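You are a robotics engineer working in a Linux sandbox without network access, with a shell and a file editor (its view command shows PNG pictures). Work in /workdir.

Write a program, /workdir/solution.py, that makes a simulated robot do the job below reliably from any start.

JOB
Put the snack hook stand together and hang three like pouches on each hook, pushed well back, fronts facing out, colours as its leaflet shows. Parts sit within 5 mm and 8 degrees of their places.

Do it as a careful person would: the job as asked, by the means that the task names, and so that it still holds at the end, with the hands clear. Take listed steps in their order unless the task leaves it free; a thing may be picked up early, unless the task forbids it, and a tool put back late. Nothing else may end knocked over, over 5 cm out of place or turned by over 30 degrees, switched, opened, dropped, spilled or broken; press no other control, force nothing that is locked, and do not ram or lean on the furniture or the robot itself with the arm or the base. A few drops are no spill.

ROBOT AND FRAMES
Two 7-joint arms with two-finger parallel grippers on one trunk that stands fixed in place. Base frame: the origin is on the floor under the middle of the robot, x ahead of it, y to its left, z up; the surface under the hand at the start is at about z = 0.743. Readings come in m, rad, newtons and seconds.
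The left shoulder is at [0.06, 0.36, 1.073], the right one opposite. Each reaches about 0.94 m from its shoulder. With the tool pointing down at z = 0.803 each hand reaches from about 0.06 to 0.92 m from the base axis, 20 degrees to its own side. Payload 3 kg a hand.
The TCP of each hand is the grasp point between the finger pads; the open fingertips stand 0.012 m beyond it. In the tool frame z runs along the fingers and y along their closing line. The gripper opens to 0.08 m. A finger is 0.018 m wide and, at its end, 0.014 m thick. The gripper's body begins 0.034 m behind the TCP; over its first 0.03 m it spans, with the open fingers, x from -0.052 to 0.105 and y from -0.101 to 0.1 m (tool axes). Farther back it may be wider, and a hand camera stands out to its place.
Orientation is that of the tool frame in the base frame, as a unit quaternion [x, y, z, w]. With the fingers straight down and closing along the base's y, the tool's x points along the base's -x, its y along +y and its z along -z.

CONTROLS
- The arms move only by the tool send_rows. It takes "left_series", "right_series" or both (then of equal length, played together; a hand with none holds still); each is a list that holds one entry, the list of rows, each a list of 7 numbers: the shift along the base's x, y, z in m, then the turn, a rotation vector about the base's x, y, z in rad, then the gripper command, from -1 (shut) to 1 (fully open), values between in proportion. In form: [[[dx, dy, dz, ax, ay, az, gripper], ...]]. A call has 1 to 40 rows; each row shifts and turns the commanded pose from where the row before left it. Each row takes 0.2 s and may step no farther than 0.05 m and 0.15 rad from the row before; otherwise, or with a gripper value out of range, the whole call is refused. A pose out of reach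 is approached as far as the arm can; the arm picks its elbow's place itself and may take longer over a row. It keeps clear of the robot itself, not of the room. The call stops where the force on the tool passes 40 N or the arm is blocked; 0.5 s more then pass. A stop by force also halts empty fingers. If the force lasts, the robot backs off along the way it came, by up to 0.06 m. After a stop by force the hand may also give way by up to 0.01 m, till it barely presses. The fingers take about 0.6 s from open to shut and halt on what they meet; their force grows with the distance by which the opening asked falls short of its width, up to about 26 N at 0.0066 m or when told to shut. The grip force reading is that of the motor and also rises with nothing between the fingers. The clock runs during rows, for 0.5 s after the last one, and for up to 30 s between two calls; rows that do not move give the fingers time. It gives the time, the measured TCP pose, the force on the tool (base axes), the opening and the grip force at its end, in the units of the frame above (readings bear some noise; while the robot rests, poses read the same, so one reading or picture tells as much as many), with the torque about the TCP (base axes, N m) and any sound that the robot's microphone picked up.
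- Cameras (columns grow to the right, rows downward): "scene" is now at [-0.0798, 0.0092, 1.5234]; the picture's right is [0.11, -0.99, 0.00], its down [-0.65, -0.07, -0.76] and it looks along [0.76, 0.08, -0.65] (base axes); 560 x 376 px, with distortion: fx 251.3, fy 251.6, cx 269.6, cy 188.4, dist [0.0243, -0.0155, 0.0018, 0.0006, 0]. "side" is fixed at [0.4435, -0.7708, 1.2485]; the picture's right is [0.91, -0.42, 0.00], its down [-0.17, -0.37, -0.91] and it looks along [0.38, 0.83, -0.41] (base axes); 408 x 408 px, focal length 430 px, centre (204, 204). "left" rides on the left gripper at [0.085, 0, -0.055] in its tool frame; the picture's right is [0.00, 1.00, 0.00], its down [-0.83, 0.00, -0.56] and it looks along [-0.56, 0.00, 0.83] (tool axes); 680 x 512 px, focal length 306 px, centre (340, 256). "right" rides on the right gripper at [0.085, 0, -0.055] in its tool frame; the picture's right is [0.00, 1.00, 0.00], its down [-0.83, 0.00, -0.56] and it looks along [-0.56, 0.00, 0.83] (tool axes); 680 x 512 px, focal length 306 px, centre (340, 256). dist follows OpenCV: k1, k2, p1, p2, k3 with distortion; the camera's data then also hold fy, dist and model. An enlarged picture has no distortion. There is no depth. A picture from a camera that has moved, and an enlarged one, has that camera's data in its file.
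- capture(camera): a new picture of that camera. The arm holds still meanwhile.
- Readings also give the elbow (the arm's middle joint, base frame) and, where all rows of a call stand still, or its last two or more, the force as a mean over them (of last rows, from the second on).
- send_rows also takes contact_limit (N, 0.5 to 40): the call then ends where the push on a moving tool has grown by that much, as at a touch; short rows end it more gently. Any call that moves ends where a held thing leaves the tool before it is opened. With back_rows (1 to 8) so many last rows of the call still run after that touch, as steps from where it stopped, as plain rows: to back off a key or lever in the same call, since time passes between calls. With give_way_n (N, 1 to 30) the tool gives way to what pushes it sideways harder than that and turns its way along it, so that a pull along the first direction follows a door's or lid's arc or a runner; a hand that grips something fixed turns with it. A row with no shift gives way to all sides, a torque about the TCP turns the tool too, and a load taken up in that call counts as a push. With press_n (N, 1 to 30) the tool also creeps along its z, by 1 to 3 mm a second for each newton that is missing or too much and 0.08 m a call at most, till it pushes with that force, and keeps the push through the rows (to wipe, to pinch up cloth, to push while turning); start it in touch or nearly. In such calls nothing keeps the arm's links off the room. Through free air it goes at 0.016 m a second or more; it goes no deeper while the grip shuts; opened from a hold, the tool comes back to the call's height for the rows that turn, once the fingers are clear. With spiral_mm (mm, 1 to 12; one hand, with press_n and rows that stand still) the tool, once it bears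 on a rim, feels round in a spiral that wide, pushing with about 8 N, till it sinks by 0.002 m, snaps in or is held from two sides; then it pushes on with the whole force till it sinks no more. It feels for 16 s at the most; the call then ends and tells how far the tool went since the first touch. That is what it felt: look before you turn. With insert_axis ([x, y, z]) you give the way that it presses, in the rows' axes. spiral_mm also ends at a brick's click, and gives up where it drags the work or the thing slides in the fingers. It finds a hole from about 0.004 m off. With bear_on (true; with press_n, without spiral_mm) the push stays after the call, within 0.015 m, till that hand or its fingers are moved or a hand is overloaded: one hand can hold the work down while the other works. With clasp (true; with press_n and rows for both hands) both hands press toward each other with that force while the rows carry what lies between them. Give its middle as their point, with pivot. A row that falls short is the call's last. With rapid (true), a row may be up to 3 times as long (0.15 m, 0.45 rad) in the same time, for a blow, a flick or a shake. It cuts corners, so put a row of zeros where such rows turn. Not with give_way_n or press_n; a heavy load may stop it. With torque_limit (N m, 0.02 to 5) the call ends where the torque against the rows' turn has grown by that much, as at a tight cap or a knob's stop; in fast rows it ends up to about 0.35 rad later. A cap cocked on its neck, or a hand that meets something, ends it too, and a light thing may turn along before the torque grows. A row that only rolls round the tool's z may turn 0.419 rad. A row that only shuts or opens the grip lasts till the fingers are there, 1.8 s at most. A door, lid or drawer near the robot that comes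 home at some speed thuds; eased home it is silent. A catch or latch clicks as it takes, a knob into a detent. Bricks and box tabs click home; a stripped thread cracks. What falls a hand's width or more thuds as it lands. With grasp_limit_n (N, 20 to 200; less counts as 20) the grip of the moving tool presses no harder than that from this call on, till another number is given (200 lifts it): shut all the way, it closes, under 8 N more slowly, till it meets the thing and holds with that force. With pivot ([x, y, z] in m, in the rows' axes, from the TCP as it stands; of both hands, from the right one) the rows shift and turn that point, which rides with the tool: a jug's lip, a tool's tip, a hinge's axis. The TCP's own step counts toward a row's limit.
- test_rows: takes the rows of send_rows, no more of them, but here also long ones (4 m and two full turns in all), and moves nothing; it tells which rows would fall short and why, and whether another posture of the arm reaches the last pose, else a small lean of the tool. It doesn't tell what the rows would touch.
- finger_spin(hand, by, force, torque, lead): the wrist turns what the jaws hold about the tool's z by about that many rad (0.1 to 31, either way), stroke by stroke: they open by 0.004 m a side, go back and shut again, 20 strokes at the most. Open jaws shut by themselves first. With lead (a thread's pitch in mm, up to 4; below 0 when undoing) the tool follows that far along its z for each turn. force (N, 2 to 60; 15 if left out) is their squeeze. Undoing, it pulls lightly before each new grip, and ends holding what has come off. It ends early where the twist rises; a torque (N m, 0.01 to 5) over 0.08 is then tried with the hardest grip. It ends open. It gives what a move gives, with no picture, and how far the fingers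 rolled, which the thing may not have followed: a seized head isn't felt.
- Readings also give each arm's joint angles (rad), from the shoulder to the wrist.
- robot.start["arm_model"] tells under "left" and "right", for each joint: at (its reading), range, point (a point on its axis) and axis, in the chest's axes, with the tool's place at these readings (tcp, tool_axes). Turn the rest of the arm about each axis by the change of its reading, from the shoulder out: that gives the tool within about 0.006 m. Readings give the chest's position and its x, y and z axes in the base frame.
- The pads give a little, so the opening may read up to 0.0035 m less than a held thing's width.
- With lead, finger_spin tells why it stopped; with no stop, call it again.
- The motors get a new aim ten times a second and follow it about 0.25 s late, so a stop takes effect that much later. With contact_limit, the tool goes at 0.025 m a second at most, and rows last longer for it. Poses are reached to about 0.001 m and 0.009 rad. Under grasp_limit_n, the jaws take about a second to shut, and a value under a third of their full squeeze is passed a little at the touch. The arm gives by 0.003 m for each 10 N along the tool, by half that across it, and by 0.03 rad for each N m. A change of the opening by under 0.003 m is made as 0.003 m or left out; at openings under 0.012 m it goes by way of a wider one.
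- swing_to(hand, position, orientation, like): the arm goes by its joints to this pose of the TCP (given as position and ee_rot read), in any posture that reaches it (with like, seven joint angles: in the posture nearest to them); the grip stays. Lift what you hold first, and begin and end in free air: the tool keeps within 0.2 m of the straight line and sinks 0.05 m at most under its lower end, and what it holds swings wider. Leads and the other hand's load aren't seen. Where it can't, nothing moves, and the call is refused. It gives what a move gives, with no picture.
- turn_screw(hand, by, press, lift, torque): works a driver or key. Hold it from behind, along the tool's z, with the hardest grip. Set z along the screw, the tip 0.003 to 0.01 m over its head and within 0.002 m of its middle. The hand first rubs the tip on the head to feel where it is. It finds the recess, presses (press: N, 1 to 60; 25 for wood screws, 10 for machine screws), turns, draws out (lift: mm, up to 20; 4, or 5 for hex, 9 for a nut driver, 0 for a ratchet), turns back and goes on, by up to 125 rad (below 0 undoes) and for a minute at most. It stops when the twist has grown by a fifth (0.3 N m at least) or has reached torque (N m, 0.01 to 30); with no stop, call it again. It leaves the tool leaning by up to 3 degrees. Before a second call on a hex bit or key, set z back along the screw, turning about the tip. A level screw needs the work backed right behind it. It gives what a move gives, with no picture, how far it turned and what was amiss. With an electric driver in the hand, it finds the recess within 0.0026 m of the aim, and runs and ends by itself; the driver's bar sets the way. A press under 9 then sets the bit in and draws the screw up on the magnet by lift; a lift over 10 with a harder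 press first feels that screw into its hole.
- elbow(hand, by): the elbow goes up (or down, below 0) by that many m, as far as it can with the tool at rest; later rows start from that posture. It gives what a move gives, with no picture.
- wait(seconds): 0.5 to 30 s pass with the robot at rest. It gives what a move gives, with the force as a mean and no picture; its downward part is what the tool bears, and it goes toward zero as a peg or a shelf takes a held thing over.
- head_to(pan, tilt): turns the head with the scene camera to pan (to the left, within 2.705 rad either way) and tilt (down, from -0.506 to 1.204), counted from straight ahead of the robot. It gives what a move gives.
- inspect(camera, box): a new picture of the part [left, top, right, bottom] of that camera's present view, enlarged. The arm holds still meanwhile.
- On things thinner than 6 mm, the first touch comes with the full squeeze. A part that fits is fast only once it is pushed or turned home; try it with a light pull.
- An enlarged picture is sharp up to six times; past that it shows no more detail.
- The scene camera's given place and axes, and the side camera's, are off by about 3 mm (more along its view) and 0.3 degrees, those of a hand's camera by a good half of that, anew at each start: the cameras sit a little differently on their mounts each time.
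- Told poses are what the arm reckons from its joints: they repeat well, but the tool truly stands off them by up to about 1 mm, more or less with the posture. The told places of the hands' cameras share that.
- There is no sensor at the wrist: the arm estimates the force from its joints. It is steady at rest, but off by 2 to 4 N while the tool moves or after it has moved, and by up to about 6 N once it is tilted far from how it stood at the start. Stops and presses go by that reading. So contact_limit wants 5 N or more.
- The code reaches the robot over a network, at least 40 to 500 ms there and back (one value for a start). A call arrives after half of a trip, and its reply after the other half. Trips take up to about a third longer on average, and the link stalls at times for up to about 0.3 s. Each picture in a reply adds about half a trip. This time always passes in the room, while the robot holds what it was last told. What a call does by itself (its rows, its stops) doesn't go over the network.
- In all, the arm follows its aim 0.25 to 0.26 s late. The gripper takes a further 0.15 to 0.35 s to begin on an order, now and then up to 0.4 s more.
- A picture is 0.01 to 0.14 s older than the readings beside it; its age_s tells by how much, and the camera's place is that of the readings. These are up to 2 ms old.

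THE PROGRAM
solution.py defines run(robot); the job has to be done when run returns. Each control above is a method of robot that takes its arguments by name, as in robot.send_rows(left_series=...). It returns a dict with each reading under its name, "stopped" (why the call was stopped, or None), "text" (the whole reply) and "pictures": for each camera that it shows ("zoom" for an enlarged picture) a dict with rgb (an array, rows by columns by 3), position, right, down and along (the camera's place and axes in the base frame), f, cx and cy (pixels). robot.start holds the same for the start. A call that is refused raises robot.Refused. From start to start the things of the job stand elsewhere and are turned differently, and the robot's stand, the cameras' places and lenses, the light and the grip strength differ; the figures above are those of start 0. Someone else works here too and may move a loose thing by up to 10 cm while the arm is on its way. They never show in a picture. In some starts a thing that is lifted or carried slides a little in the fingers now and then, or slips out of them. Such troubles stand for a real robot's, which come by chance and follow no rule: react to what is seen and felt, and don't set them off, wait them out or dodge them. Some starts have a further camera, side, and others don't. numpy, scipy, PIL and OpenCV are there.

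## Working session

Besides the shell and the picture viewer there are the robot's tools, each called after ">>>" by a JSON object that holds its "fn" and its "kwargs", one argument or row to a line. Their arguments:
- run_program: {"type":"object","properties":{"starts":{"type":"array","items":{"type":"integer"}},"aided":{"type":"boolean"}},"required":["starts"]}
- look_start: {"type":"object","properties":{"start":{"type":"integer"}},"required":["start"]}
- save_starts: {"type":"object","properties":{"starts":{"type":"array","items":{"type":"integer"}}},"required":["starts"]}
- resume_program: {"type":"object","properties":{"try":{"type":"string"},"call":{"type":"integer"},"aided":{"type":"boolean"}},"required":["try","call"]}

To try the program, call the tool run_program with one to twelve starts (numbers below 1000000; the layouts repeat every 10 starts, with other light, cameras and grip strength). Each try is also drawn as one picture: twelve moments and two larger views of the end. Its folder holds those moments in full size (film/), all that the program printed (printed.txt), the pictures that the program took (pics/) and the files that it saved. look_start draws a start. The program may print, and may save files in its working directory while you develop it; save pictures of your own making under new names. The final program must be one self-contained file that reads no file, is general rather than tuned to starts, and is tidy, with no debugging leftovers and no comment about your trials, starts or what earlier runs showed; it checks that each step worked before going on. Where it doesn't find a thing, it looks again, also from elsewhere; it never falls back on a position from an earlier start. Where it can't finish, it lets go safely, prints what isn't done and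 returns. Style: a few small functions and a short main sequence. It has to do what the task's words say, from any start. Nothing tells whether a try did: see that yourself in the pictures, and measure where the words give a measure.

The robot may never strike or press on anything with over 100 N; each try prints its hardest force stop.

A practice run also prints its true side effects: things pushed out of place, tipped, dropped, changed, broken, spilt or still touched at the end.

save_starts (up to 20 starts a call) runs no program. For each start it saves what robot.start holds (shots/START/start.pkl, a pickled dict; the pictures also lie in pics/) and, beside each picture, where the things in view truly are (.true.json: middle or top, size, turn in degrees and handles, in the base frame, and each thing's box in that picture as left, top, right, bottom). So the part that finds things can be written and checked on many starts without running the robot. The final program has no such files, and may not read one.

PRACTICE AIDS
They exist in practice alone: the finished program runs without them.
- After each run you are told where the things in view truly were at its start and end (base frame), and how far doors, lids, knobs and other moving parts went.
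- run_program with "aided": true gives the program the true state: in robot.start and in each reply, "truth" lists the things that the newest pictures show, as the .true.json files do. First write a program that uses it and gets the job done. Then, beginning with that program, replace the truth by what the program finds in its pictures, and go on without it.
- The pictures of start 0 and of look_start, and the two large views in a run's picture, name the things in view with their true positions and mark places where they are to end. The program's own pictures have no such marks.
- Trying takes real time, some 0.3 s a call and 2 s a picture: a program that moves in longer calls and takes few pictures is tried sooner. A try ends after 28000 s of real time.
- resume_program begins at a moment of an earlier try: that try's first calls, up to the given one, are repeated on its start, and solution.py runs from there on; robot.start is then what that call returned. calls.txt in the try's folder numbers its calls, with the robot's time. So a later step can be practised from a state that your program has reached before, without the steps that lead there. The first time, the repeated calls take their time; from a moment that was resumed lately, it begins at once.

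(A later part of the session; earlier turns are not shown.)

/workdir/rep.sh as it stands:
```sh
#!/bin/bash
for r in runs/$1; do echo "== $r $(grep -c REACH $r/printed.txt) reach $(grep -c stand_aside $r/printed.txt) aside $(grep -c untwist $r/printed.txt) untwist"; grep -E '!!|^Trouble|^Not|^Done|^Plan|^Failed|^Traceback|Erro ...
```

```bash
cd /workdir && cat src/c_see.py src/d_hand.py
```

```text
# ---------------------------------------------------------------- seeing

HUES = {"red": (358, 18, 0.15), "yellow": (45, 18, 0.45), "green": (105, 40, 0.2), "wood": (32, 16, 0.25)}
QUARTER_TURNS = Rotation.create_group("O")


def ramp(value, low, high):
    return np.clip((value - low) / (high - low), 0, 1)


class View:
    """A picture with its camera's pose, and the things (screens) that hide parts of it."""

    def __init__(self, picture, shift=0.0, white=1.0, screens=()):
        self.rgb = (picture["rgb"] / white).astype(np.float32)
        self.eye = 1000 * np.array(picture["position"]) + shift
        self.axes = np.column_stack([picture[key] for key in ("right", "down", "along")])
        self.focal, self.centre = picture["f"], np.array([picture["cx"], picture["cy"]])
        self.size = np.array(self.rgb.shape[1::-1])
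        self.screens, self.tints = screens, {}

    def pixels(self, points):
        seen = (points - self.eye) @ self.axes
        return seen[..., :2] * self.focal / np.maximum(seen[..., 2:], 1) + self.centre

    def shows(self, points, tint="any"):
        """Which points are in plain view, and not in front of a screen of that tint."""
        shown = (abs(self.pixels(points) - self.size / 2) < self.size / 2 - 2).all(1)
        for screen in self.screens:
            shown &= ~screen.hides(self.eye, points, np.inf if screen.shape.tint == tint else 1)
        return shown

    def read(self, image, points):
        where = (self.pixels(points) - 0.5).astype(np.float32)
        return cv2.remap(image, where, None, cv2.INTER_LINEAR, borderMode=cv2.BORDER_REPLICATE)

    def tint(self, name):
        """How well each pixel has that tint, from 0 to 1. For steel, how much it is a thin line."""
        if name not in self.tints:
            hue, strength, light = cv2.split(cv2.cvtColor(self.rgb + 0.02, cv2.COLOR_RGB2HSV))
            dark = ramp(light, 0.62, 0.35)
            if name == "black":
                share = dark * ramp(strength, 0.6, 0.4)
            elif name == "grey":
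                share = (1 - dark) * ramp(strength, 0.27, 0.1)
            elif name == "steel":
                shade = np.uint8(128 * np.sqrt(np.minimum(self.rgb, 3.9)))
                share = ramp(cv2.absdiff(shade, cv2.medianBlur(shade, 11)).sum(2), 15, 45)
                share = cv2.dilate(share, np.ones((3, 3)))
            else:
                middle, span, least = HUES[name]
                off = abs((hue - middle + 180) % 360 - 180)
                share = ramp(off, span, 0.6 * span) * ramp(strength, least, least + 0.25)
            self.tints[name] = share.astype(np.float32)
        return self.tints[name]


def match(shape, poses, view, pairs):
    """For each pose, the sum over the pairs of how the tint falls off from inside to outside.
    Bare steel has no tint of its own, so any change of colour counts there."""
    points = pairs.reshape(-1, 3) @ poses[:, :3, :3].transpose(0, 2, 1) + poses[:, None, :3, 3]
    if shape.tint == "steel":
        inner, outer = np.split(np.sqrt(view.read(view.rgb, points)), 2, axis=1)
        return ramp(abs(inner - outer).sum(2), 0, 0.3).sum(1)
    inner, outer = np.split(view.read(view.tint(shape.tint), points), 2, axis=1)
    return (inner - outer).sum(1)


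def around(guess, steps, pivot=np.zeros(3)):
    """Poses at these steps (x, y, z, then turns about x, y, z) from the guess, in its own axes."""
    moves = np.tile(np.eye(4), (len(steps), 1, 1))
    moves[:, :3, :3] = Rotation.from_rotvec(steps[:, 3:], degrees=True).as_matrix()
    moves[:, :3, 3] = steps[:, :3] + pivot - moves[:, :3, :3] @ pivot
    return guess @ moves


def fit(shape, guess, views, doubt):
    """The pose near the guess whose silhouette suits the views best, and how well (0 to 1)."""
    rng = np.random.default_rng(0)
    doubt = np.array(doubt, float)
    grain = min(norm(view.eye - spot(guess)) / view.focal for view in views)
    pose, best, scatter = guess, np.zeros(6), np.eye(6)
    for width in np.geomspace(max(1.5 * doubt[:3].max(), 3 * grain), max(0.8, 2 * grain), 3):
        sights = []
        for view in views:
            pairs = shape.outline(width, 1200, carry(inv(pose), view.eye))
            pairs = pairs[:, view.shows(carry(pose, pairs[0])) & view.shows(carry(pose, pairs[1]), shape.tint)]
            sights += [(view, pairs)] * (pairs.size > 0)
        count = sum(pairs.shape[1] for _, pairs in sights)
        if count < 20:
            return guess, 0.0
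        for _ in range(6):
            tries = rng.multivariate_normal(best, scatter, 300)
            poses = around(guess, tries * doubt, shape.pivot)
            scores = sum(match(shape, poses, *sight) for sight in sights) / count
            elite = np.argsort(0.004 * (tries ** 2).sum(1) - scores)[:40]
            spread, best = tries[elite] - best, tries[elite[:15]].mean(0)
            scatter = 1.5 * spread.T @ spread / len(elite) + 1e-4 * np.eye(6)
        pose = around(guess, best[None] * doubt, shape.pivot)[0]
        scatter = 4 * scatter + 0.03 * np.eye(6)
    return pose, float(scores[elite[0]])


def convincing(shape, score):
    return score > (0.55 if shape.tint == "steel" else 0.3)


def refit(shape, guess, views, doubt):
    pose, score = fit(shape, guess, views, doubt)
    if not convincing(shape, score):
        raise Trouble(f"the {shape.name} is not where it should be")
    return pose


def register(view, shape, pose, point):
    """Shifts the view to show a fixed thing just at that pose, which cancels its errors at the point."""
    seen, score = fit(shape, pose, [view], (2, 2, 1, 0, 0, 0.3))
    if score > 0.35:
        view.eye = view.eye + point - carry(seen @ inv(pose), point)
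    return score > 0.35


def shortlist(shape, poses, views, width, count):
    """The best few of many poses, no two of them at the same spot."""
    pairs, middles = shape.outline(width, 160), poses[:, :3, :3] @ shape.pivot + poses[:, :3, 3]
    scores = np.concatenate([sum(match(shape, poses[i:i + 4000], view, pairs) for view in views)
                             for i in range(0, len(poses), 4000)])
    for _ in range(count):
        yield poses[scores.argmax()]
        scores[norm(middles - middles[scores.argmax()], axis=1) < 30] = -np.inf


def ranked(shape, guesses, views, doubt):
    """The fits from these guesses, best first; what is largely hidden counts for less."""
    fits, body = [], shape.outline(1, 160)[0]
    for guess in guesses:
        pose, score = fit(shape, guess, views, doubt)
        shown = np.any([view.shows(carry(pose, body)) for view in views], axis=0).mean()
        fits.append((pose, score * min(1, 1.3 * shown)))
    return sorted(fits, key=lambda item: -item[1])


def search(shape, views, z, y_range, count=1, step=8):
    """Where such things stand at that height, facing the robot more or less."""
    grid = np.arange(470, 1050, step), np.arange(*y_range, step), z, 0, 0, np.arange(-48, 49, 8)
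    poses = around(at(), np.array(np.meshgrid(*grid), float).reshape(6, -1).T)
    found = []
    for pose, score in ranked(shape, shortlist(shape, poses, views, 1.2 * step, count + 4), views,
                              (6, 6, 0, 0, 0, 5)):
        if convincing(shape, score) and not any(near(pose, other, 70, 180) for other in found):
            found.append(pose)
    return found


def fallen_poses(shape, views, table):
    """Likely poses of a thing that lies anyhow, from points that have its tint in all views."""
    rng, count = np.random.default_rng(0), 60000
    points = rng.uniform((450, -700, 0), (1050, 800, 1), (1000, 1000, 3))
    points[..., 2] = table + 2 + 220 * points[..., 2] ** 4
    points = points[np.all([view.read(view.tint(shape.tint), points) > 0.5 for view in views], axis=0)]
    for view in views:
        points = points[view.shows(points)]
    if not len(points):
        return []
    askew = rng.normal(0, 0.5, (count, 3)) * (rng.random((count, 1)) < 0.3)
    turns = (Rotation.from_rotvec(askew) * Rotation.from_rotvec(rng.uniform(0, (0, 0, np.pi), (count, 3)))
             * QUARTER_TURNS[rng.integers(24, size=count)])
    spots = rng.choice(points, count) - turns.apply(rng.choice(shape.outline(20, 300)[0], count))
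    poses = around(at(), np.hstack([spots, turns.as_rotvec(degrees=True)]))
    return list(shortlist(shape, poses, views, 8, 8))


def flips(shape, pose):
    """The poses that a part which lies along the same line may have."""
    axis = shape.boxes[0, 3:].argmax()
    turns = QUARTER_TURNS[abs(QUARTER_TURNS.as_matrix()[:, axis, axis]) > 0.5].as_rotvec(degrees=True)
    return around(pose, np.hstack([0 * turns, turns]), shape.pivot)


def loose(shape, distance):
    """The doubt about a part whose ends may be off by that distance in any direction."""
    half = shape.boxes[0, 3:]
    return np.r_[[distance] * 3, np.degrees(distance / np.maximum(np.sqrt(half @ half - half ** 2), 30))]


def right_way_round(pose, views):
    """A pouch's pose, turned so that the face with the white labels is its back."""
    view = max(views, key=lambda view: abs(carry(inv(pose), view.eye)[0]))
    side = np.sign(carry(inv(pose), view.eye)[0])
    patch = carry(pose, [list(product([8 * side], range(-16, 17), range(-75, -64)))])
    colours = view.read(view.rgb, patch)[0] + 0.02
    labelled = np.median(colours.min(1) / colours.max(1)) > 0.75
    return pose if labelled == (side > 0) else pose @ at(yaw=180)


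def leaflet_votes(view):
    """The order of the colours, from the robot's left, in each drawing of the filled stand."""
    masks = {tint: view.tint(tint) > 0.5 for tint in POUCHES}
    inked = cv2.dilate(np.any(list(masks.values()), axis=0).astype(np.uint8), np.ones((3, 3)))
    count, labels, boxes, _ = cv2.connectedComponentsWithStats(inked)
    votes = Counter()
    for label in range(1, count):
        columns = {tint: np.nonzero(mask & (labels == label))[1] for tint, mask in masks.items()}
        if boxes[label, 2:4].max() < 0.2 * view.focal and min(map(len, columns.values())) > 25:
            votes[tuple(sorted(columns, key=lambda tint: -np.median(columns[tint])))] += 1
    return votes


# ---------------------------------------------------------------- a hand

class Hand:
    def __init__(self, robot, side):
        self.robot, self.side, self.sign = robot, side, 1 if side == "left" else -1
        self.shoulder = np.array([60, 360 * self.sign, 1073])
        self.opening, self.offset, self.white = 80, np.zeros(3), np.ones(3)
        self.load = self.grasp = self.lens = self.lens_pose = None
        self.note(robot.start)

    def note(self, reply):
        self.pose = at(*1000 * np.array(reply[self.side + "_position"]))
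        self.pose[:3, :3] = Rotation.from_quat(reply[self.side + "_ee_rot"]).as_matrix()
        self.width = 1000 * reply[self.side + "_grip_width"]
        self.twisted = abs(reply[self.side + "_joint angles"][2]) > 0.9
        if self.load:
            self.load.pose = self.pose @ inv(self.grasp)
        return reply

    def wrist(self, pose):
        behind = carry(pose, [0, 0, -207])
        across = np.cross(np.cross(pose[:3, 2], self.shoulder - behind), pose[:3, 2])
        return behind + 88 * across / norm(across)

    def slack(self, pose):
        """How much farther than to this pose the arm could stretch."""
        return 719 - norm(self.wrist(pose) - self.shoulder)

    def reaches(self, pose):
        x, y, _ = self.wrist(pose) - self.shoulder
        return (self.slack(pose) > 6
                and abs(np.degrees(self.split(pose)[6] - np.arctan2(y, x)) + 45 * self.sign) < 155)

    def bodies(self, poses, opening=None):
        """The hand at each of these poses: as it is, or empty and with that opening."""
        for pose in poses:
            yield Thing(gripper(round(opening or self.width)), pose)
            yield Thing(WRIST, at(*self.wrist(pose)))
            if self.load and not opening:
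                yield Thing(self.load.shape, pose @ inv(self.grasp))

    def split(self, pose):
        """Position, tilt and spin, the spin counted within the wrist's range."""
        turn = Rotation.from_matrix(pose[:3, :3] * (-1, 1, -1))
        low = -np.pi * (1 + self.sign / 4)
        spin = (2 * np.arctan2(*turn.as_quat()[2:]) - low) % (2 * np.pi) + low
        return np.r_[spot(pose), (turn * Rotation.from_rotvec([0, 0, -spin])).as_rotvec(), spin]

    @staticmethod
    def join(parts):
        pose = at(*parts[:3])
        pose[:3, :3] = Rotation.from_rotvec(parts[3:6]).as_matrix()
        return pose @ hold(spin=np.degrees(parts[6]))

    def path(self, corners, step=40, turn=0.145):
        poses, corners = [corners[0]], [self.split(corner) for corner in corners]
        for start, change in zip(corners, np.diff(corners, axis=0)):
            count = int(max(norm(change[:3]) / step, (norm(change[3:6]) + abs(change[6])) / turn)) + 1
            poses += [self.join(start + change * (k + 1) / count) for k in range(count)]
        return poses

    def series(self, poses):
        rows = [[*(spot(b) - spot(a)) / 1000, *turn_between(a, b), self.opening / 40 - 1]
                for a, b in zip(poses, poses[1:])]
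        return {self.side + "_series": [np.array(rows).tolist()]}

    def can_follow(self, corners):
        try:
            reply = self.robot.test_rows(**self.series(self.path([self.pose, *corners], 400, 0.8)))
        except self.robot.Refused:
            return False
        return "fall short" not in reply["text"]

    def send(self, poses, **limits):
        """Goes through the poses and tells whether a touch ended that."""
        for first in range(0, len(poses) - 1, 40):
            reply = self.robot.send_rows(**self.series(poses[first:first + 41]), **limits)
            stopped = self.note(reply)["stopped"]
            if self.load and (self.width < 0.8 or "left the tool" in str(stopped)):
                name, self.load = self.load.shape.name, None
                raise Trouble(f"the {name} slipped out of the fingers")
            if stopped and not limits:
                raise Trouble(stopped)
            if stopped:
                return True
        return False

    def move(self, goal, step=40, **limits):
        return self.send(self.path([self.pose, goal], step), **limits)

    def untwist(self):
        """Swings the elbow back on top, which has wandered sideways over many moves."""
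        self.note(self.robot.swing_to(hand=self.side, position=(spot(self.pose) / 1000).tolist(),
                                      orientation=[0, 1, 0, 0], like=[0, 0, 0, 2, 0, 1, 0]))

    def follow(self, corners):
        for corner in corners:
            if not near(corner, self.pose, 5, 3):
                self.move(corner, 30 if self.load else 45)

    def trim(self, goal, step=15):
        for _ in range(3):
            if not near(self.pose, goal, 0.6, 0.25):
                self.move(goal, step)
        if not near(self.pose, goal, 3, 2):
            raise Trouble(f"the {self.side} hand fell short")

    def rise(self, height, step=40):
        self.move(at(z=height) @ self.pose, step)

    def feel(self, goal):
        """Sinks slowly through that pose and tells whether it touched."""
        self.trim(at(z=12) @ goal)
        return self.move(at(z=-6) @ goal, 2, contact_limit=5)

    def grip(self, opening):
        if opening != self.opening:
            self.opening = opening
            self.send([self.pose] * 4)

    def take(self, thing, grip):
        thing.sure = False
        self.grip(0)
        if abs(self.width - grip.width) > 1 + grip.width / 20:
            raise Trouble(f"the grasp missed the {thing.shape.name}")
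        self.load, self.grasp = thing, inv(thing.pose) @ self.pose

    def release(self, clearance, height):
        self.load = None
        self.grip(min(self.width + clearance, 80))
        self.rise(height, height / 4)

    def calibrate(self):
        """Learns the camera's colour cast, and where it truly sits, from the open fingers."""
        self.grip(80)
        picture = self.robot.capture(camera=self.side)["pictures"][self.side]
        self.lens, self.lens_pose = View(picture), self.pose
        flanks = [(9, side * y, z) for side in (-1, 1) for y, z in ((52, 0), (52, 4), (57, -18), (59, -22))]
        self.white = np.median(self.lens.read(self.lens.rgb, carry(self.pose, [flanks]))[0], axis=0)
        seen = refit(pads(self.width), self.pose, [View(picture, 0, self.white)], (2.5, 2, 2.5, 0, 0, 0))
        self.offset = spot(inv(seen) @ self.pose)

    def look(self, point=None, radius=0, screens=()):
        """A view, enlarged about the point if one is given."""
        if point is None:
            picture = self.robot.capture(camera=self.side)["pictures"][self.side]
        else:
            lens, point = self.lens, carry(self.lens_pose @ inv(self.pose), point)
            part = radius * lens.focal / ((point - lens.eye) @ lens.axes[:, 2]) / lens.size[1]
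            half = lens.size * np.clip(part, 0.1, 0.5)
            middle = np.clip(lens.pixels(point), half, lens.size - half)
            box = [int(edge) for edge in (*(middle - half), *(middle + half))]
            picture = self.robot.inspect(camera=self.side, box=box)["pictures"]["zoom"]
        return View(picture, self.pose[:3, :3] @ self.offset, self.white, [self.screen(), *screens])

    def screen(self):
        boxes = gripper(round(self.width)).boxes[:5] + (0, 0, 0, 2, 1.5, 1.5)
        return Thing(Shape("gripper", None, boxes), self.pose)
```

```bash
cd /workdir && cat src/e_bench.py
```

```text
# ---------------------------------------------------------------- both hands among the things

HEADROOM = 285
RESTING = [at()] + [at(pitch=-90) @ at(yaw=yaw) for yaw in (0, 90, 180, 270)]


class Bench:
    """The table, the things known to be on it, and the two hands."""

    def __init__(self, robot):
        self.left, self.right = self.hands = Hand(robot, "left"), Hand(robot, "right")
        self.table, self.things, self.base = 743, [], Thing(BASE, at())

    def other(self, hand):
        return self.left if hand is self.right else self.right

    def hand_for(self, thing):
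        return self.right if thing.shape.hole else self.left

    def known(self, but=None):
        return [thing for thing in self.things if thing.sure and thing is not but]

    def clear(self, bodies, gap, but=None):
        obstacles = [Thing(TABLE, at(z=self.table)), *self.known(but)]
        return not any(body.meets(obstacle, gap) for body in bodies for obstacle in obstacles)

    def door(self, hand, pose, opening=None, but=None):
        """From where the hand can go straight up: that pose, or one drawn out from under the hooks."""
        for door in (at(x=-back) @ pose for back in range(0, 240, 20)):
            if not self.clear(hand.bodies([door], opening), 0, but):
                return None
            if self.clear(hand.bodies([at(z=z) @ door for z in range(25, 250, 25)], opening), 3, but):
                return door
        return None

    def raised(self, hand, pose, height):
        pose = at(z=max(0, self.table + height - spot(pose)[2])) @ pose
        while hand.slack(pose) < 4:
            pose[:2, 3] += 0.01 * (hand.shoulder - spot(pose))[:2]
        return pose

    def route(self, hand, goal, lowest=HEADROOM):
        """The corners of a clear way to the goal: out, up, across, down and in."""
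        doors = [end if (door := self.door(hand, end)) is None else door for end in (hand.pose, goal)]
        for height in range(lowest, 500, 30):
            across = [self.raised(hand, door, height) for door in doors]
            if self.clear(hand.bodies(hand.path(across, 25)), 10):
                return [doors[0], *across, doors[1], goal]
        raise Trouble(f"the {hand.side} hand has no clear way")

    def stand_aside(self, hand):
        hand.follow(self.route(hand, hold(520, 520 * hand.sign, self.table + 360)))
        if hand.twisted and not hand.load:
            hand.untwist()

    def travel(self, hand, goal, lowest=HEADROOM):
        if not near(goal, hand.pose, 5, 3):
            if hand.twisted and not hand.load:
                self.stand_aside(hand)
            other, route = self.other(hand), self.route(hand, goal, lowest)
            passing = product(hand.bodies(hand.path([hand.pose, *route])), other.bodies([other.pose]))
            if any(mine.meets(its, 20) for mine, its in passing):
                self.stand_aside(other)
            hand.follow(route)

    def both(self, point=None, radius=0, screens=()):
        return [hand.look(point, radius, [self.other(hand).screen(), *screens]) for hand in self.hands]

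    def look_round(self, point, radius, lean=10):
        """Views of the point from two sides."""
        hand, views = self.left if point[1] > 50 else self.right, []
        if norm(spot(self.other(hand).pose)[:2] - point[:2]) < 400:
            self.stand_aside(self.other(hand))
        for heading in (32, -32):
            self.travel(hand, lookout(point, heading, 430, lean), 260)
            views.append(hand.look(point, radius, self.known()))
        return views

    def examine(self, thing):
        """Learns from close views exactly how the thing lies."""
        shape, thing.sure = thing.shape, False
        views = self.look_round(thing.middle(), shape.boxes[0, 3:].max() + 35)
        thing.pose, score = ranked(shape, flips(shape, thing.pose), views, loose(shape, 4))[0]
        if shape.hole:
            thing.pose = right_way_round(thing.pose, views)
        thing.sure = convincing(shape, score)
        return thing.sure

    def track_down(self, thing, hints):
        """Looks for a missing thing: where it was last, then where it came from, then all over."""
        shape, last, home = thing.shape, spot(thing.pose)[:2], spot(thing.home)[:2]
        hints = [thing.pose, thing.home, *hints]
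        alike = [other.middle() for other in self.known() if other.shape is shape]
        for where, lean in ((0.75 * last + 0.25 * home, 10), (0.25 * last + 0.75 * home, -10), (last, -10),
                            ((700, -350), 0), ((700, 50), 10), ((700, 450), 0)):
            views = self.look_round(np.r_[where, self.table], 300, lean)
            guesses = hints + fallen_poses(shape, views, self.table)
            for thing.pose, score in ranked(shape, guesses, views, loose(shape, 6)):
                if convincing(shape, score) and all(norm(thing.middle() - other) > 14 for other in alike):
                    if self.examine(thing):
                        return
                    break
        thing.pose = hints[0]
        raise Trouble(f"the {shape.name} was not found")

    def suits(self, hand, tool, grip, but=None):
        """Whether the hand can come to that pose, and shut and open there."""
        return (tilt_of(tool) > 115 and hand.reaches(tool)
                and all(self.clear(hand.bodies([tool], width), 3, but) for width in (grip.opening, grip.width + 9))
                and self.door(hand, at(z=35) @ tool, grip.opening, but) is not None)

    def usual_grip(self, thing, pose):
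        """The usual grip that would take the thing at that pose, if there is one."""
        grips = thing.shape.usual if tilt_of(pose) < 12 else []
        return next((grip for grip in grips
                     if self.suits(self.hand_for(thing), level(pose) @ grip.pose, grip, thing)), None)

    def pickups(self, thing):
        """Each hand, twin pose and grip that can take the thing as it lies."""
        for hand, pose, grip in product(self.hands, thing.twins(), thing.shape.handles):
            for lift in (4, 8, 12):
                tool = at(z=lift) @ pose @ grip.pose
                if self.suits(hand, tool, grip):
                    yield hand, pose, grip._replace(pose=inv(pose) @ tool)
                    break

    def places(self, thing, resting):
        """Free places where the thing can rest that way, the handiest first."""
        middles, halves = thing.shape.bounds(resting)
        settled = at(*-middles[0, :2], (halves - middles)[:, 2].max()) @ resting
        spots = [at(x, y, self.table) for x, y in product((600, 660, 720), range(-450, 551, 50))]
        spots = [self.base.pose @ at(-45, 0, 8), *sorted(spots, key=lambda it: norm(spot(it) - thing.middle()))]
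        places = [it @ at(yaw=yaw) @ settled for it in spots for yaw in sorted(range(-150, 181, 30), key=abs)]
        lying = tilt_of(resting) > 45
        gap = 35 if lying else 15
        return [place for place in places if self.clear([Thing(thing.shape, at(z=gap + 1) @ place)], gap, thing)
                and (lying or self.usual_grip(thing, place))]

    def plan_shift(self, thing):
        """A hand, pose, grip and place that stand the thing up, or else lay it in the open."""
        def cost(option):
            (hand, pose, grip), index = option
            steepness = min(tilt_of(pose @ grip.pose), tilt_of(RESTING[index] @ grip.pose) + 10)
            camera_up, off_centre = (pose @ grip.pose)[2, 0], abs(grip.pose[1, 3])
            return 90 * (index > 0) - steepness - 10 * camera_up + off_centre / 3

        places = cache(lambda index: self.places(thing, RESTING[index]))
        for (hand, pose, grip), index in sorted(product(self.pickups(thing), range(len(RESTING))), key=cost):
            if tilt_of(RESTING[index] @ grip.pose) > 115:
                for place in places(index):
                    if self.suits(hand, place @ grip.pose, grip, thing):
                        ends = pose @ grip.pose, place @ grip.pose
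                        tops = [self.raised(hand, end, HEADROOM) for end in ends]
                        if not hand.can_follow([tops[0], ends[0]]):
                            break
                        if hand.can_follow([*tops, ends[1]]):
                            return hand, pose, grip, place
        raise Trouble(f"the {thing.shape.name} lies where it cannot be gripped")

    def put_down(self, hand, place):
        thing = hand.load
        self.travel(hand, at(z=35) @ place @ hand.grasp, 0)
        hand.feel(place @ hand.grasp)
        hand.release(16, 35)
        thing.pose = place

    def shift(self, thing):
        hand, thing.pose, grip, place = self.plan_shift(thing)
        hand.grip(grip.opening)
        self.travel(hand, at(z=35) @ thing.pose @ grip.pose)
        if hand.feel(thing.pose @ grip.pose):
            hand.rise(1.5)
        hand.take(thing, grip)
        hand.rise(35, 10)
        self.put_down(hand, place)
        if not self.examine(thing):
            raise Trouble(f"the {thing.shape.name} did not stay where it was put")

    def make_ready(self, thing):
        """Gets the thing to stand where a usual grip can take it, and returns that grip."""
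        for _ in range(4):
            for pose in thing.twins():
                if grip := self.usual_grip(thing, pose):
                    thing.pose = pose
                    return grip
            self.shift(thing)
        raise Trouble(f"the {thing.shape.name} would not stand up")

    def pick(self, hand, thing, grip):
        shape = HEADERS[thing.shape.tint] if thing.shape.hole else thing.shape
        hand.grip(grip.opening)
        self.travel(hand, self.raised(hand, level(thing.pose) @ at(-35, 0, 80) @ grip.pose, 0))
        thing.sure = False
        view = hand.look(screens=self.known())
        pose = level(refit(shape, thing.pose, [view], (2.5, 2.5, 0.5, 0, 0, 2)))
        hand.trim(at(z=30) @ pose @ grip.pose)
        hand.trim(pose @ grip.pose, 8)
        thing.pose = hand.pose @ inv(thing.shape.usual[0].pose)
        hand.take(thing, grip)
        hand.rise(40, 10)

    def fetch(self, thing, watch):
        """Takes the thing in its usual grip, with the other hand watching from that pose."""
        hand = self.hand_for(thing)
        if not hand.load:
            grip = self.make_ready(thing)
            self.travel(self.other(hand), watch)
            self.pick(hand, thing, grip)
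        self.travel(self.other(hand), watch)
```

```bash
cd /workdir && cat src/f_job.py
```

```text
# ---------------------------------------------------------------- the job

BAR_PLACE = at(50, 0, 184)
HOOK_SAG = at(-2, 0, -1, pitch=-5)
POUCH_DEPTHS = (17, 39, 61)
NUDGES = ((0, 0), (0, 0), (1.5, 0), (0, -2), (-1.5, 0), (0, 2))
VIEWPOINTS = ((0, 0), (-60, -120), (40, 100))
TRIES = 4


def hanging(hook, depth):
    """The pose of a pouch that hangs that far out on the hook."""
    return at(*carry(hook.pose, (-depth, 0, -4.6)), yaw_of(hook.pose))


def tip_watch(hook):
    return lookout(carry(hook.pose, (-105, 0, 5)), yaw_of(hook.pose) - 30, 330, 36)


class Job(Bench):
    def __init__(self, robot):
        super().__init__(robot)
        self.colours = None

    def stock(self, shape):
        return [thing for thing in self.things if thing.shape is shape]

    def overlook(self, hand, ahead=0, outward=0):
        self.travel(hand, lookout((770 + ahead, 50 + hand.sign * (280 + outward), self.table), 0, 500, 0))

    def survey(self, height_doubt=0):
        """Finds the base, and with it all that is mounted on it."""
        for viewpoint in VIEWPOINTS:
            for hand in self.hands:
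                self.overlook(hand, *viewpoint)
            views = self.both()
            for guess in search(BASE, views, self.table, (-200, 350), step=12):
                pose = refit(BASE, guess, views, (6, 4, height_doubt, 0, 0, 1))
                for thing in self.things:
                    if thing.mounted:
                        thing.pose = pose @ inv(self.base.pose) @ thing.pose
                self.base.pose = pose
                return
        raise Trouble("the base was not found")

    def get_bearings(self):
        """Calibrates the cameras, finds the base and feels its height."""
        for hand in (self.right, self.left):
            self.overlook(hand)
            hand.calibrate()
        self.survey(8)
        touch = self.base.pose @ hold(-35, 30, 8 + 12)
        hand.grip(10)
        self.travel(hand, at(z=25) @ touch)
        if not hand.feel(touch) or abs(spot(hand.pose - touch)[2]) > 6:
            raise Trouble("the base was not felt")
        self.table = spot(hand.pose)[2] - 8 - 12
        hand.rise(40)
        hand.grip(80)
        self.survey()

    def read_leaflet(self):
        votes = Counter()
        for y in (-150, -350, 50):
            self.travel(self.right, lookout((1000, y, self.table + 90), 0, 480, 20))
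            votes += leaflet_votes(self.right.look())
            for colours, count in votes.most_common(1):
                if count >= max(2, 0.7 * sum(votes.values())):
                    self.colours = colours
                    return
        raise Trouble("the leaflet could not be read")

    def find_parts(self, rack, shape=None, slots=()):
        """A thing that stands on the left, and the parts in its slots."""
        for viewpoint in VIEWPOINTS:
            self.overlook(self.left, *viewpoint)
            for pose in search(rack, [self.left.look()], self.table, (0, 750)):
                view = self.left.look(carry(pose, (0, 0, 40)), 110, [Thing(rack, pose)])
                fits = [fit(shape, pose @ slot, [view], (1.5, 2, 0, 0, 0, 1)) for slot in slots]
                if not slots or any(convincing(shape, score - 0.05) for _, score in fits):
                    return [Thing(rack, pose), *(Thing(shape, pose @ slot) for slot in slots)]
        raise Trouble(f"the {rack.name} was not found")

    def find_pouches(self):
        """The carton and its pouches, those in front first."""
        for ahead, aside in VIEWPOINTS:
            self.travel(self.right, lookout((770 + ahead, -260 + aside, self.table + 100), 20, 380, 0))
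            views = [self.right.look()]
            pouches = [Thing(shape, pose) for shape in POUCHES.values()
                       for pose in search(shape, views, self.table + 104, (-600, 0), 3)[:3]]
            if len(pouches) == 9:
                carton = Thing(CARTON, level(np.mean([thing.pose for thing in pouches], axis=0)))
                return [carton, *sorted(pouches, key=lambda thing: spot(thing.pose) @ carton.pose[:3, 0])]
        raise Trouble("not all pouches were found")

    def take_stock(self):
        self.things = [self.base, *self.find_pouches(), *self.find_parts(BAR),
                       *self.find_parts(HOLDER, UPRIGHT, [at(0, y, 12) for y in (-30, 30)]),
                       *self.find_parts(REST, HOOK, [at(0, y, 27, pitch=-2) for y in (50, 0, -50)])]

    def workable(self, base):
        return min(self.left.slack(base @ at(50, SOCKETS[0], 8) @ UPRIGHT.usual[0].pose),
                   self.left.slack(base @ BAR_PLACE @ BAR.usual[0].pose),
                   self.left.slack(base @ BAR_PLACE @ at(0, SEATS[2], 8) @ HOOK.usual[0].pose),
                   self.right.slack(base @ at(-32, SEATS[0], 182) @ POUCHES["red"].usual[0].pose)) > 10

    def stroke(self):
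        """A hand and its pose behind the base's rear edge, or failing that, in front of a socket."""
        base = self.base.pose
        for lean, hand in product(range(-5, 46), self.hands):
            z = 12 * np.cos(np.radians(lean)) + 9 * abs(np.sin(np.radians(lean)))
            push = hold(89, 0, z, lean=lean, spin=180)
            if hand.slack(base @ push) > 5:
                return hand, push, 36 if lean > 0 else 80, True
        hand = self.left if yaw_of(base) < 14 else self.right
        for lean in range(11):
            push = hold(27, 135 * hand.sign, 34, lean=lean, spin=-90)
            if hand.slack(base @ push) > 6:
                return hand, push, 45, False
        raise Trouble("the base is out of reach")

    def draw_base_near(self):
        base, last = self.base, None
        for _ in range(12):
            needed = next(d for d in range(0, 400, 5) if self.workable(at(x=-d) @ base.pose))
            if not needed:
                return self.survey() if last else None
            hand, push, length, on_table = self.stroke()
            if last != (hand, on_table):
                self.travel(hand, at(z=70) @ base.pose @ push)
                base.pose = refit(BASE, base.pose, [hand.look()], (4, 4, 0, 0, 0, 2))
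            last = hand, on_table
            hand.feel(at(z=2 if on_table else 6) @ base.pose @ push)
            length = min(length, needed + 10)
            turn = (spot(base.pose)[1] - 60) / 10 - yaw_of(base.pose)
            goal = base.pose @ at(-length, yaw=np.clip(turn, -length / 12, length / 12) * on_table)
            hand.move(at(z=1) @ goal @ inv(base.pose) @ hand.pose, 6)
            hand.move(goal @ at(6, 0, 40) @ push, 12)
            hand.rise(50)
            guess = goal @ at(5) if on_table else base.pose @ at(-12, yaw=8)
            base.pose = refit(BASE, guess, [hand.look()], (8, 5, 0, 0, 0, 4))
        raise Trouble("the base would not come near")

    def account_for(self, thing, *hints):
        if not thing.sure and not any(hand.load for hand in self.hands):
            self.track_down(thing, hints)

    def seat(self, thing, place, support, gap, focus, radius, doubt):
        """Lowers the held part from that gap into its place on the support."""
        hand, focus = self.left, carry(place, focus)

        def look(guess, doubt):
            views = self.both(focus, radius)
            if not any([register(view, support.shape, support.pose, spot(guess)) for view in views]):
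                raise Trouble(f"the {support.shape.name} is not where it was")
            return refit(thing.shape, guess, views, doubt)

        self.travel(hand, at(z=gap) @ place @ hand.grasp)
        for nudge in NUDGES:
            hand.grasp = inv(look(thing.pose, doubt)) @ hand.pose
            hand.trim(place @ at(*nudge, gap - 5) @ hand.grasp)
            hand.move(place @ at(*nudge, -6) @ hand.grasp, 3, contact_limit=7)
            if spot(thing.pose - place)[2] < 5:
                hand.release(14, 50)
                thing.pose, thing.sure = look(place, (2, 2, 2, 1, 3, 1)), True
                return
            hand.move(at(z=gap) @ place @ hand.grasp, 10)
        raise Trouble(f"the {thing.shape.name} would not go home")

    def mount(self, thing, place, watch, *seating):
        def seated():
            return thing.sure and any(near(pose, place, 5, 8) for pose in thing.twins())

        self.account_for(thing, place)
        if not seated():
            self.fetch(thing, watch)
            self.seat(thing, place, *seating)
        if not seated():
            thing.sure = False
            raise Trouble(f"the {thing.shape.name} does not sit right")
        thing.pose, thing.mounted = place, True

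    def mount_upright(self, index):
        place = self.base.pose @ at(50, SOCKETS[index], 8)
        watch = lookout(carry(place, (0, 0, 40)), 55, 350, 16)
        self.mount(self.stock(UPRIGHT)[index], place, watch, self.base, 55, (0, 0, 50), 80, (3, 2, 3, 0.3, 1.5, 0))

    def bring_bar_near(self):
        bar, = self.stock(BAR)
        if bar.sure:
            self.examine(bar)
        self.account_for(bar)
        self.make_ready(bar)

    def mount_bar(self):
        place = self.base.pose @ BAR_PLACE
        watch = lookout(spot(place), 50, 420, 35)
        self.mount(*self.stock(BAR), place, watch,
                   Thing(POSTS, self.base.pose), 36, (0, -40, 30), 150, (2, 3, 3, 1.5, 0, 0.5))

    def mount_hook(self, index):
        (bar,), hook = self.stock(BAR), self.stock(HOOK)[index]
        place = bar.pose @ at(0, SEATS[index], 8)
        watch = lookout(carry(place, (0, 0, 12)), yaw_of(place) + 30, 340, 33)
        self.mount(hook, place, watch, bar, 38, (-30, 0, 25), 75, (1.5, 3, 3, 2, 1, 0))
        hook.pose = place @ HOOK_SAG

    def thread(self, pouch, hook):
        """Brings the held pouch round to the hook's tip and slips its hole over it."""
        hand, base, rod = self.right, self.base.pose, hook.pose

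        def onto(*point):
            return at(*carry(rod, point), yaw_of(base)) @ hand.grasp

        def look():
            return self.both(carry(rod, (-110, -10, 0)), 55, [Thing(pouch.shape, pouch.pose)])

        self.travel(hand, base @ at(-95, -215, 230) @ hand.grasp, 0)
        hand.move(onto(-145, -18, 10), 30)
        try:
            views = look()
            rod = refit(TIP, rod, views, (3, 0, 0, 0, 2, 1.5))
            views[0].screens.pop()
            held = refit(HEADERS[pouch.shape.tint], pouch.pose, views[:1], (0, 3, 3, 5, 0, 0))
            hand.grasp = inv(level(held)) @ hand.pose
            hand.trim(onto(-120, 0, 7.5))
            for point in ((-105, 0, 5.5), (-93, 0, 2.5), (-80, 0, 1.5)):
                if hand.move(onto(*point), 4, contact_limit=8):
                    raise Trouble("the pouch caught on the hook")
            refit(TIP, rod, look(), (2, 0, 0, 0, 1, 1))
        except Trouble:
            hand.move(onto(-145, 0, 6) if hand.load else at(z=30) @ hand.pose, 8)
            raise
        hand.move(onto(-80, 0, -2), 3)
        hand.release(8, 30)

    def push_back(self, pouch, hook, depth):
        """Pushes the pouch along the hook, with a finger on either side of the rod."""
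        hand, place = self.left, hanging(hook, depth)

        def along(x, z):
            return at(*carry(hook.pose, (x, 0, z)), yaw_of(place)) @ hold(lean=20)

        self.travel(self.right, lookout(spot(place), yaw_of(place) + 55, 450, 15))
        hand.grip(24)
        self.travel(hand, along(-135, 12), 0)
        hand.trim(along(-120, 8))
        pouch.sure = False
        hand.move(along(-depth - 13.6, 8), 5, contact_limit=8)
        hand.move(along(-depth - 65, 35), 15)
        self.travel(hand, tip_watch(hook), 0)
        views = self.both(carry(place, pouch.shape.pivot), 85, self.known())
        pouch.pose = refit(pouch.shape, place, views, (2.5, 2, 1.5, 2, 2, 3))
        if not near(pouch.pose, place, 11, 20):
            raise Trouble("the pouch did not slide back")
        pouch.sure = pouch.mounted = True

    def hang_pouch(self, index, row):
        hook, pouch = self.stock(HOOK)[index], self.stock(POUCHES[self.colours[index]])[row]
        on_hook = [hanging(hook, depth) for depth in range(POUCH_DEPTHS[row], 105, 12)]
        self.account_for(pouch, *on_hook)
        if not (pouch.sure and any(near(pouch.pose, pose, 12, 45) for pose in on_hook)):
            self.fetch(pouch, tip_watch(hook))
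            self.thread(pouch, hook)
        self.push_back(pouch, hook, POUCH_DEPTHS[row])

    def last_look(self):
        base = self.base.pose
        self.travel(self.left, lookout(carry(base, (0, 0, 150)), yaw_of(base), 330, 25))
        view = self.left.look(carry(base, (0, 0, 150)), 120)
        for hook, colour in zip(self.stock(HOOK), self.colours):
            refit(POUCHES[colour], hanging(hook, POUCH_DEPTHS[-1]), [view], (3, 2, 2, 2, 2, 3))

    def free_fingers(self):
        """Opens the fingers that have shut on nothing or on the wrong thing, and draws them up."""
        for hand in self.hands:
            if hand.opening == 0 and not hand.load:
                hand.release(10, 35)

    def regroup(self):
        self.free_fingers()
        if self.things:
            self.survey()

    def clear_hands(self):
        """Stands what a hand still holds on a free spot, and draws both hands away."""
        self.free_fingers()
        for hand in self.hands:
            if hand.load:
                grip = Grip(hand.grasp, hand.width, min(hand.width + 16, 80))
                self.put_down(hand, next(place for resting in RESTING for place in self.places(hand.load, resting)
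                                         if self.suits(hand, place @ hand.grasp, grip)))
        for hand in self.hands:
            self.stand_aside(hand)

    def steps(self):
        yield "finding the base", self.get_bearings
        yield "reading the leaflet", self.read_leaflet
        yield "finding the parts", self.take_stock
        yield "drawing the base within reach", self.draw_base_near
        yield "the right upright", partial(self.mount_upright, 0)
        yield "bringing the cross bar within reach", self.bring_bar_near
        yield "the left upright", partial(self.mount_upright, 1)
        yield "the cross bar", self.mount_bar
        for index in range(3):
            yield f"hook {index + 1}", partial(self.mount_hook, index)
        for row, index in product(range(3), range(3)):
            yield f"pouch {row + 1} on hook {index + 1}", partial(self.hang_pouch, index, row)
        yield "the last look", self.last_look


def attempt(robot, job, name, step):
    for again in range(TRIES):
        try:
            if again:
                job.regroup()
            step()
            return True
        except (Trouble, robot.Refused) as trouble:
            print(f"Trouble with {name}: {trouble}")
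    return False


def run(robot):
    job = Job(robot)
    steps = list(job.steps())
    while steps and attempt(robot, job, *steps[0]):
        del steps[0]
    attempt(robot, job, "clearing the hands", job.clear_hands)
    print("Not done: " + ", ".join(name for name, _ in steps) if steps else "Done.")
```

```bash
cd /workdir && ./rep.sh '029*' 190
```

```text
== runs/029_start34 0 reach 18 aside 1 untwist
Plan #126 3s cross bar left w35 from [846. 477. 13.] tilt 0 tool 0 -> [672. 127.] yaw 7 tilt 0 tool 0
 #135 200s L shift/put_down/travel n2 p[845.9 477.4 869.5] F[-0.2 0. 0.3] w24.6 J[-0.2 1.1 0.1 0.9 -0.1 1.2 -3.1] STOP !!stopped in row 2 (left hand): the held thing left the tool
Plan #153 3s cross bar left w35 from [847. 480. 13.] tilt 0 tool 0 -> [672. 127.] yaw 7 tilt 0 tool 0
Trouble with the left upright: the upright does not sit right
 #284 432s L mount/seat/travel n10 p[729.8 398. 1034.9] F[0. -0.6 -1.6] w0.0 J[0.3 0.5 -0.5 1.6 0.6 1.2 -1.9] STOP !!stopped in row 1 (left hand): the held thing left the tool
FIT 86 thread hook's tip 0.68 err[-5.6 6.4 -1. -3.4 -0.3 0.1] tilt 2 !!OFF
FIT 88 thread hook's tip 0.80 err[-5.5 3.3 2. -1.8 1.4 0.1] tilt 2 !!OFF
 #403 610s R fetch/pick/rise n5 p[661.2 -272.6 901. ] F[-0.2 -3. -0.3] w0.0 J[0.2 0.4 -0.1 2. 0.5 0.8 -1.9] STOP !!stopped in row 5 (right hand): the held thing left the tool
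RANK 94 examine red pouch 3s 0.67 0.67 0.57 0.56 0.30 err[1.7 -0.4 -2.1 -179.8 -1.7 0.1] tilt 0 !!OFF
FIT 121 thread hook's tip 0.83 err[8.2 -0. 1. 0. 1.3 -0. ] tilt 7 !!OFF
FIT 128 thread hook's tip 0.68 err[3.3 2.2 2.4 -0.8 2. -0. ] tilt 7 !!OFF
FIT 135 last_look green pouch 0.36 err[-1. 2.7 -1.5 -6.9 -0.9 -1. ] tilt 2 !!OFF
Done. []
== runs/029_start41 0 reach 16 aside 1 untwist
Plan #98 4s cross bar left w35 from [922. 382. 15.] tilt 0 tool 27 -> [686. 39.] yaw -1 tilt 0 tool 27
 #352 627s R fetch/pick/rise n5 p[755. -238.8 889.8] F[-2.4 -0.3 0.6] w0.0 J[-0.1 0.7 0.2 1.7 0.2 0.8 -1.4] STOP !!stopped in row 5 (right hand): the held thing left the tool
RANK 83 examine yellow pouch 4s 0.68 0.67 0.52 0.51 0.19 err[0.9 0.1 -1.5 179.3 0.3 0.8] tilt 0 !!OFF
FIT 97 thread hook's tip 0.75 err[2.3 3.7 2.8 -1.9 2.1 -0. ] tilt 6 !!OFF
 #575 998s R hang_pouch/thread/travel n3 p[848.5 -329.8 979.5] F[-2.6 0.5 1.8] w0.0 J[-0. 0.9 0. 1. 0.3 1.2 -1.5] STOP !!stopped in row 3 (right hand): the held thing left the tool
RANK 112 track_down red pouch 5s 0.82 0.77 0.51 0.39 0.34 errc[-137.5 -38.7 -53.9] tilt 85/66 yaw -118/-2 !!OFF
RANK 113 examine red pouch 3s 0.58 0.50 0.37 0.29 0.02 errc[-134.7 -47.4 -61.6] tilt 96/66 yaw -126/-2 !!OFF
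Trouble with pouch 3 on hook 2: the red pouch lies where it cannot be gripped
Trouble with pouch 3 on hook 2: the red pouch lies where it cannot be gripped
Trouble with pouch 3 on hook 2: the red pouch lies where it cannot be gripped
Failed pouch 3 on hook 2
FIT 120 thread yellow pouch 0.15 err[0.7 15.3 17.8 -0.2 -0.1 -10.7] tilt 15 !!OFF
Trouble with pouch 3 on hook 3: the yellow pouch is not where it should be
FIT 124 thread yellow pouch 0.16 err[0.7 15.1 17.8 -0. 0.2 -10.6] tilt 15 !!OFF
Trouble with pouch 3 on hook 3: the yellow pouch is not where it should be
FIT 128 thread yellow pouch 0.16 err[0.6 15.8 17.3 -0.4 0. -11.6] tilt 15 !!OFF
Trouble with pouch 3 on hook 3: the yellow pouch is not where it should be
FIT 132 thread yellow pouch 0.15 err[0.3 14.8 18. 0.3 -0.2 -10.6] tilt 15 !!OFF
Trouble with pouch 3 on hook 3: the yellow pouch is not where it should be
Failed pouch 3 on hook 3
 #652 1162s R put_down/feel/trim n2 p[605.2 -74.2 873.1] F[-2.6 0. 2.9] w1.4 J[0.6 0.4 -0.1 2.1 0.6 0.6 -1.6] STOP !!stopped in row 2 (right hand): the force on the tool passed its limit at 
Trouble with clear: stopped in row 2 (right hand): the force on the tool passed its limit at 42 N 
FIT 137 last_look yellow pouch 0.43 err[-11.3 3.5 2.1 4.6 -4.4 -1.3] tilt 1 !!OFF
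Not done: ['pouch 3 on hook 2', 'pouch 3 on hook 3']
== runs/029_start43 0 reach 13 aside 1 untwist
FIT 27 pick upright 0.86 err[-4.6 -1.5 -0.3 -0.4 0. 0. ] tilt 0 !!OFF
Plan #117 3s cross bar left w35 from [946. 402. 12.] tilt 0 tool 44 -> [677. 124.] yaw 8 tilt 0 tool 45
FIT 42 seat upright 0.69 err[2.4 0.6 3.9 0. -4. 0. ] tilt 0 !!OFF
Trouble with the left upright: the upright does not sit right
RANK 45 track_down upright 4s 0.67 0.62 0.61 0.59 0.55 err[-1.3 -0.8 4.4 6.7 -0. -0. ] tilt 0 !!OFF
 #250 414s L mount/seat/travel n10 p[736.1 203.9 1028.3] F[0.8 1.2 -1.2] w0.0 J[0.5 0.4 -0.4 1.6 0.6 1. -1.5] STOP !!stopped in row 8 (left hand): the held thing left the tool
RANK 64 track_down hook 4s 0.67 0.65 0.64 0.61 0.60 errc[-46.3 -210.5 -50.6] tilt 94/2 yaw 177/8 !!OFF
RANK 65 examine hook 5s 0.43 0.42 0.38 0.36 0.35 errc[-39.3 -204.5 -40. ] tilt 105/2 yaw 71/8 !!OFF
RANK 66 track_down hook 4s 0.72 0.67 0.66 0.64 0.62 errc[65.3 244.1 -27. ] tilt 106/2 yaw 13/18 !!OFF
RANK 67 examine hook 2s 0.31 0.30 0.30 0.28 0.25 errc[65.7 259.9 -31. ] tilt 88/2 yaw 87/18 !!OFF
RANK 68 track_down hook 4s 0.79 0.75 0.74 0.73 0.65 errc[46.5 191. 10.7] tilt 40/2 yaw -105/18 !!OFF
RANK 69 examine hook 3s 0.43 0.35 0.31 0.31 0.31 errc[37.9 195. -0.9] tilt 44/2 yaw -117/18 !!OFF
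RANK 70 track_down hook 3s 0.91 0.79 0.78 0.76 0.63 errc[15.7 -384.2 11.2] tilt 109/3 yaw -74/16 !!OFF
RANK 71 examine hook 3s 0.75 0.69 0.65 0.65 0.61 errc[12.2 -376.5 10.7] tilt 105/3 yaw 102/16 !!OFF
Trouble with hook 2: the hook lies where it cannot be gripped
Trouble with hook 2: the hook lies where it cannot be gripped
Trouble with hook 2: the hook lies where it cannot be gripped
Failed hook 2
Not done: ['hook 2']
== runs/029_start48 0 reach 9 aside 0 untwist
FIT 13 find_parts upright 0.80 err[-1. 4.6 -0.6 0.3 0. 0. ] tilt 0 !!OFF
FIT 32 register base 0.78 err[-0.8 3.9 -2.4 0.7 0. 0. ] tilt 0 !!OFF
FIT 35 register base 0.79 err[-0.7 4. -2.4 0.7 0. 0. ] tilt 0 !!OFF
FIT 36 seat upright 0.93 err[4.2 2.1 -0.3 -0.1 0.8 -0. ] tilt 0 !!OFF
FIT 39 seat upright 0.70 err[4.2 2. 2.3 -0.3 0.3 -0.3] tilt 0 !!OFF
FIT 58 seat hook 0.86 err[0.2 4.6 -0.5 1.1 0.8 -0.6] tilt 0 !!OFF
FIT 72 seat hook 0.81 err[0.7 5.3 -1.5 0.8 0.9 -0.6] tilt 1 !!OFF
FIT 84 seat hook 0.83 err[1.8 4.7 -1.1 0.1 1.1 -0.4] tilt 1 !!OFF
FIT 87 seat hook 0.85 err[0.7 4.2 -1.8 0. 1.2 0.5] tilt 1 !!OFF
FIT 99 thread hook's tip 0.82 err[1.7 5.3 0.8 -1.1 1.5 0. ] tilt 5 !!OFF
FIT 100 push_back red pouch 0.52 err[-1.9 3.9 -1.6 2. -2.7 -1.4] tilt 2 !!OFF
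FIT 114 thread hook's tip 0.74 err[3.5 4.1 0.1 -0.6 0.7 0.1] tilt 6 !!OFF
FIT 115 push_back red pouch 0.62 err[1.1 1.3 -1.3 5.4 1.1 0.9] tilt 1 !!OFF
FIT 124 thread hook's tip 0.73 err[3.1 4.6 2.3 -0.8 2.5 0.1] tilt 7 !!OFF
FIT 130 push_back red pouch 0.64 err[0.5 1.4 -1.3 5.6 0.1 0.8] tilt 2 !!OFF
FIT 134 thread hook's tip 0.84 err[-2.9 3.7 1.3 -0.3 1.9 0.1] tilt 7 !!OFF
FIT 136 last_look green pouch 0.35 err[-0.7 4.8 -3.7 -6.5 -1.3 -1.2] tilt 2 !!OFF
Done. []
```

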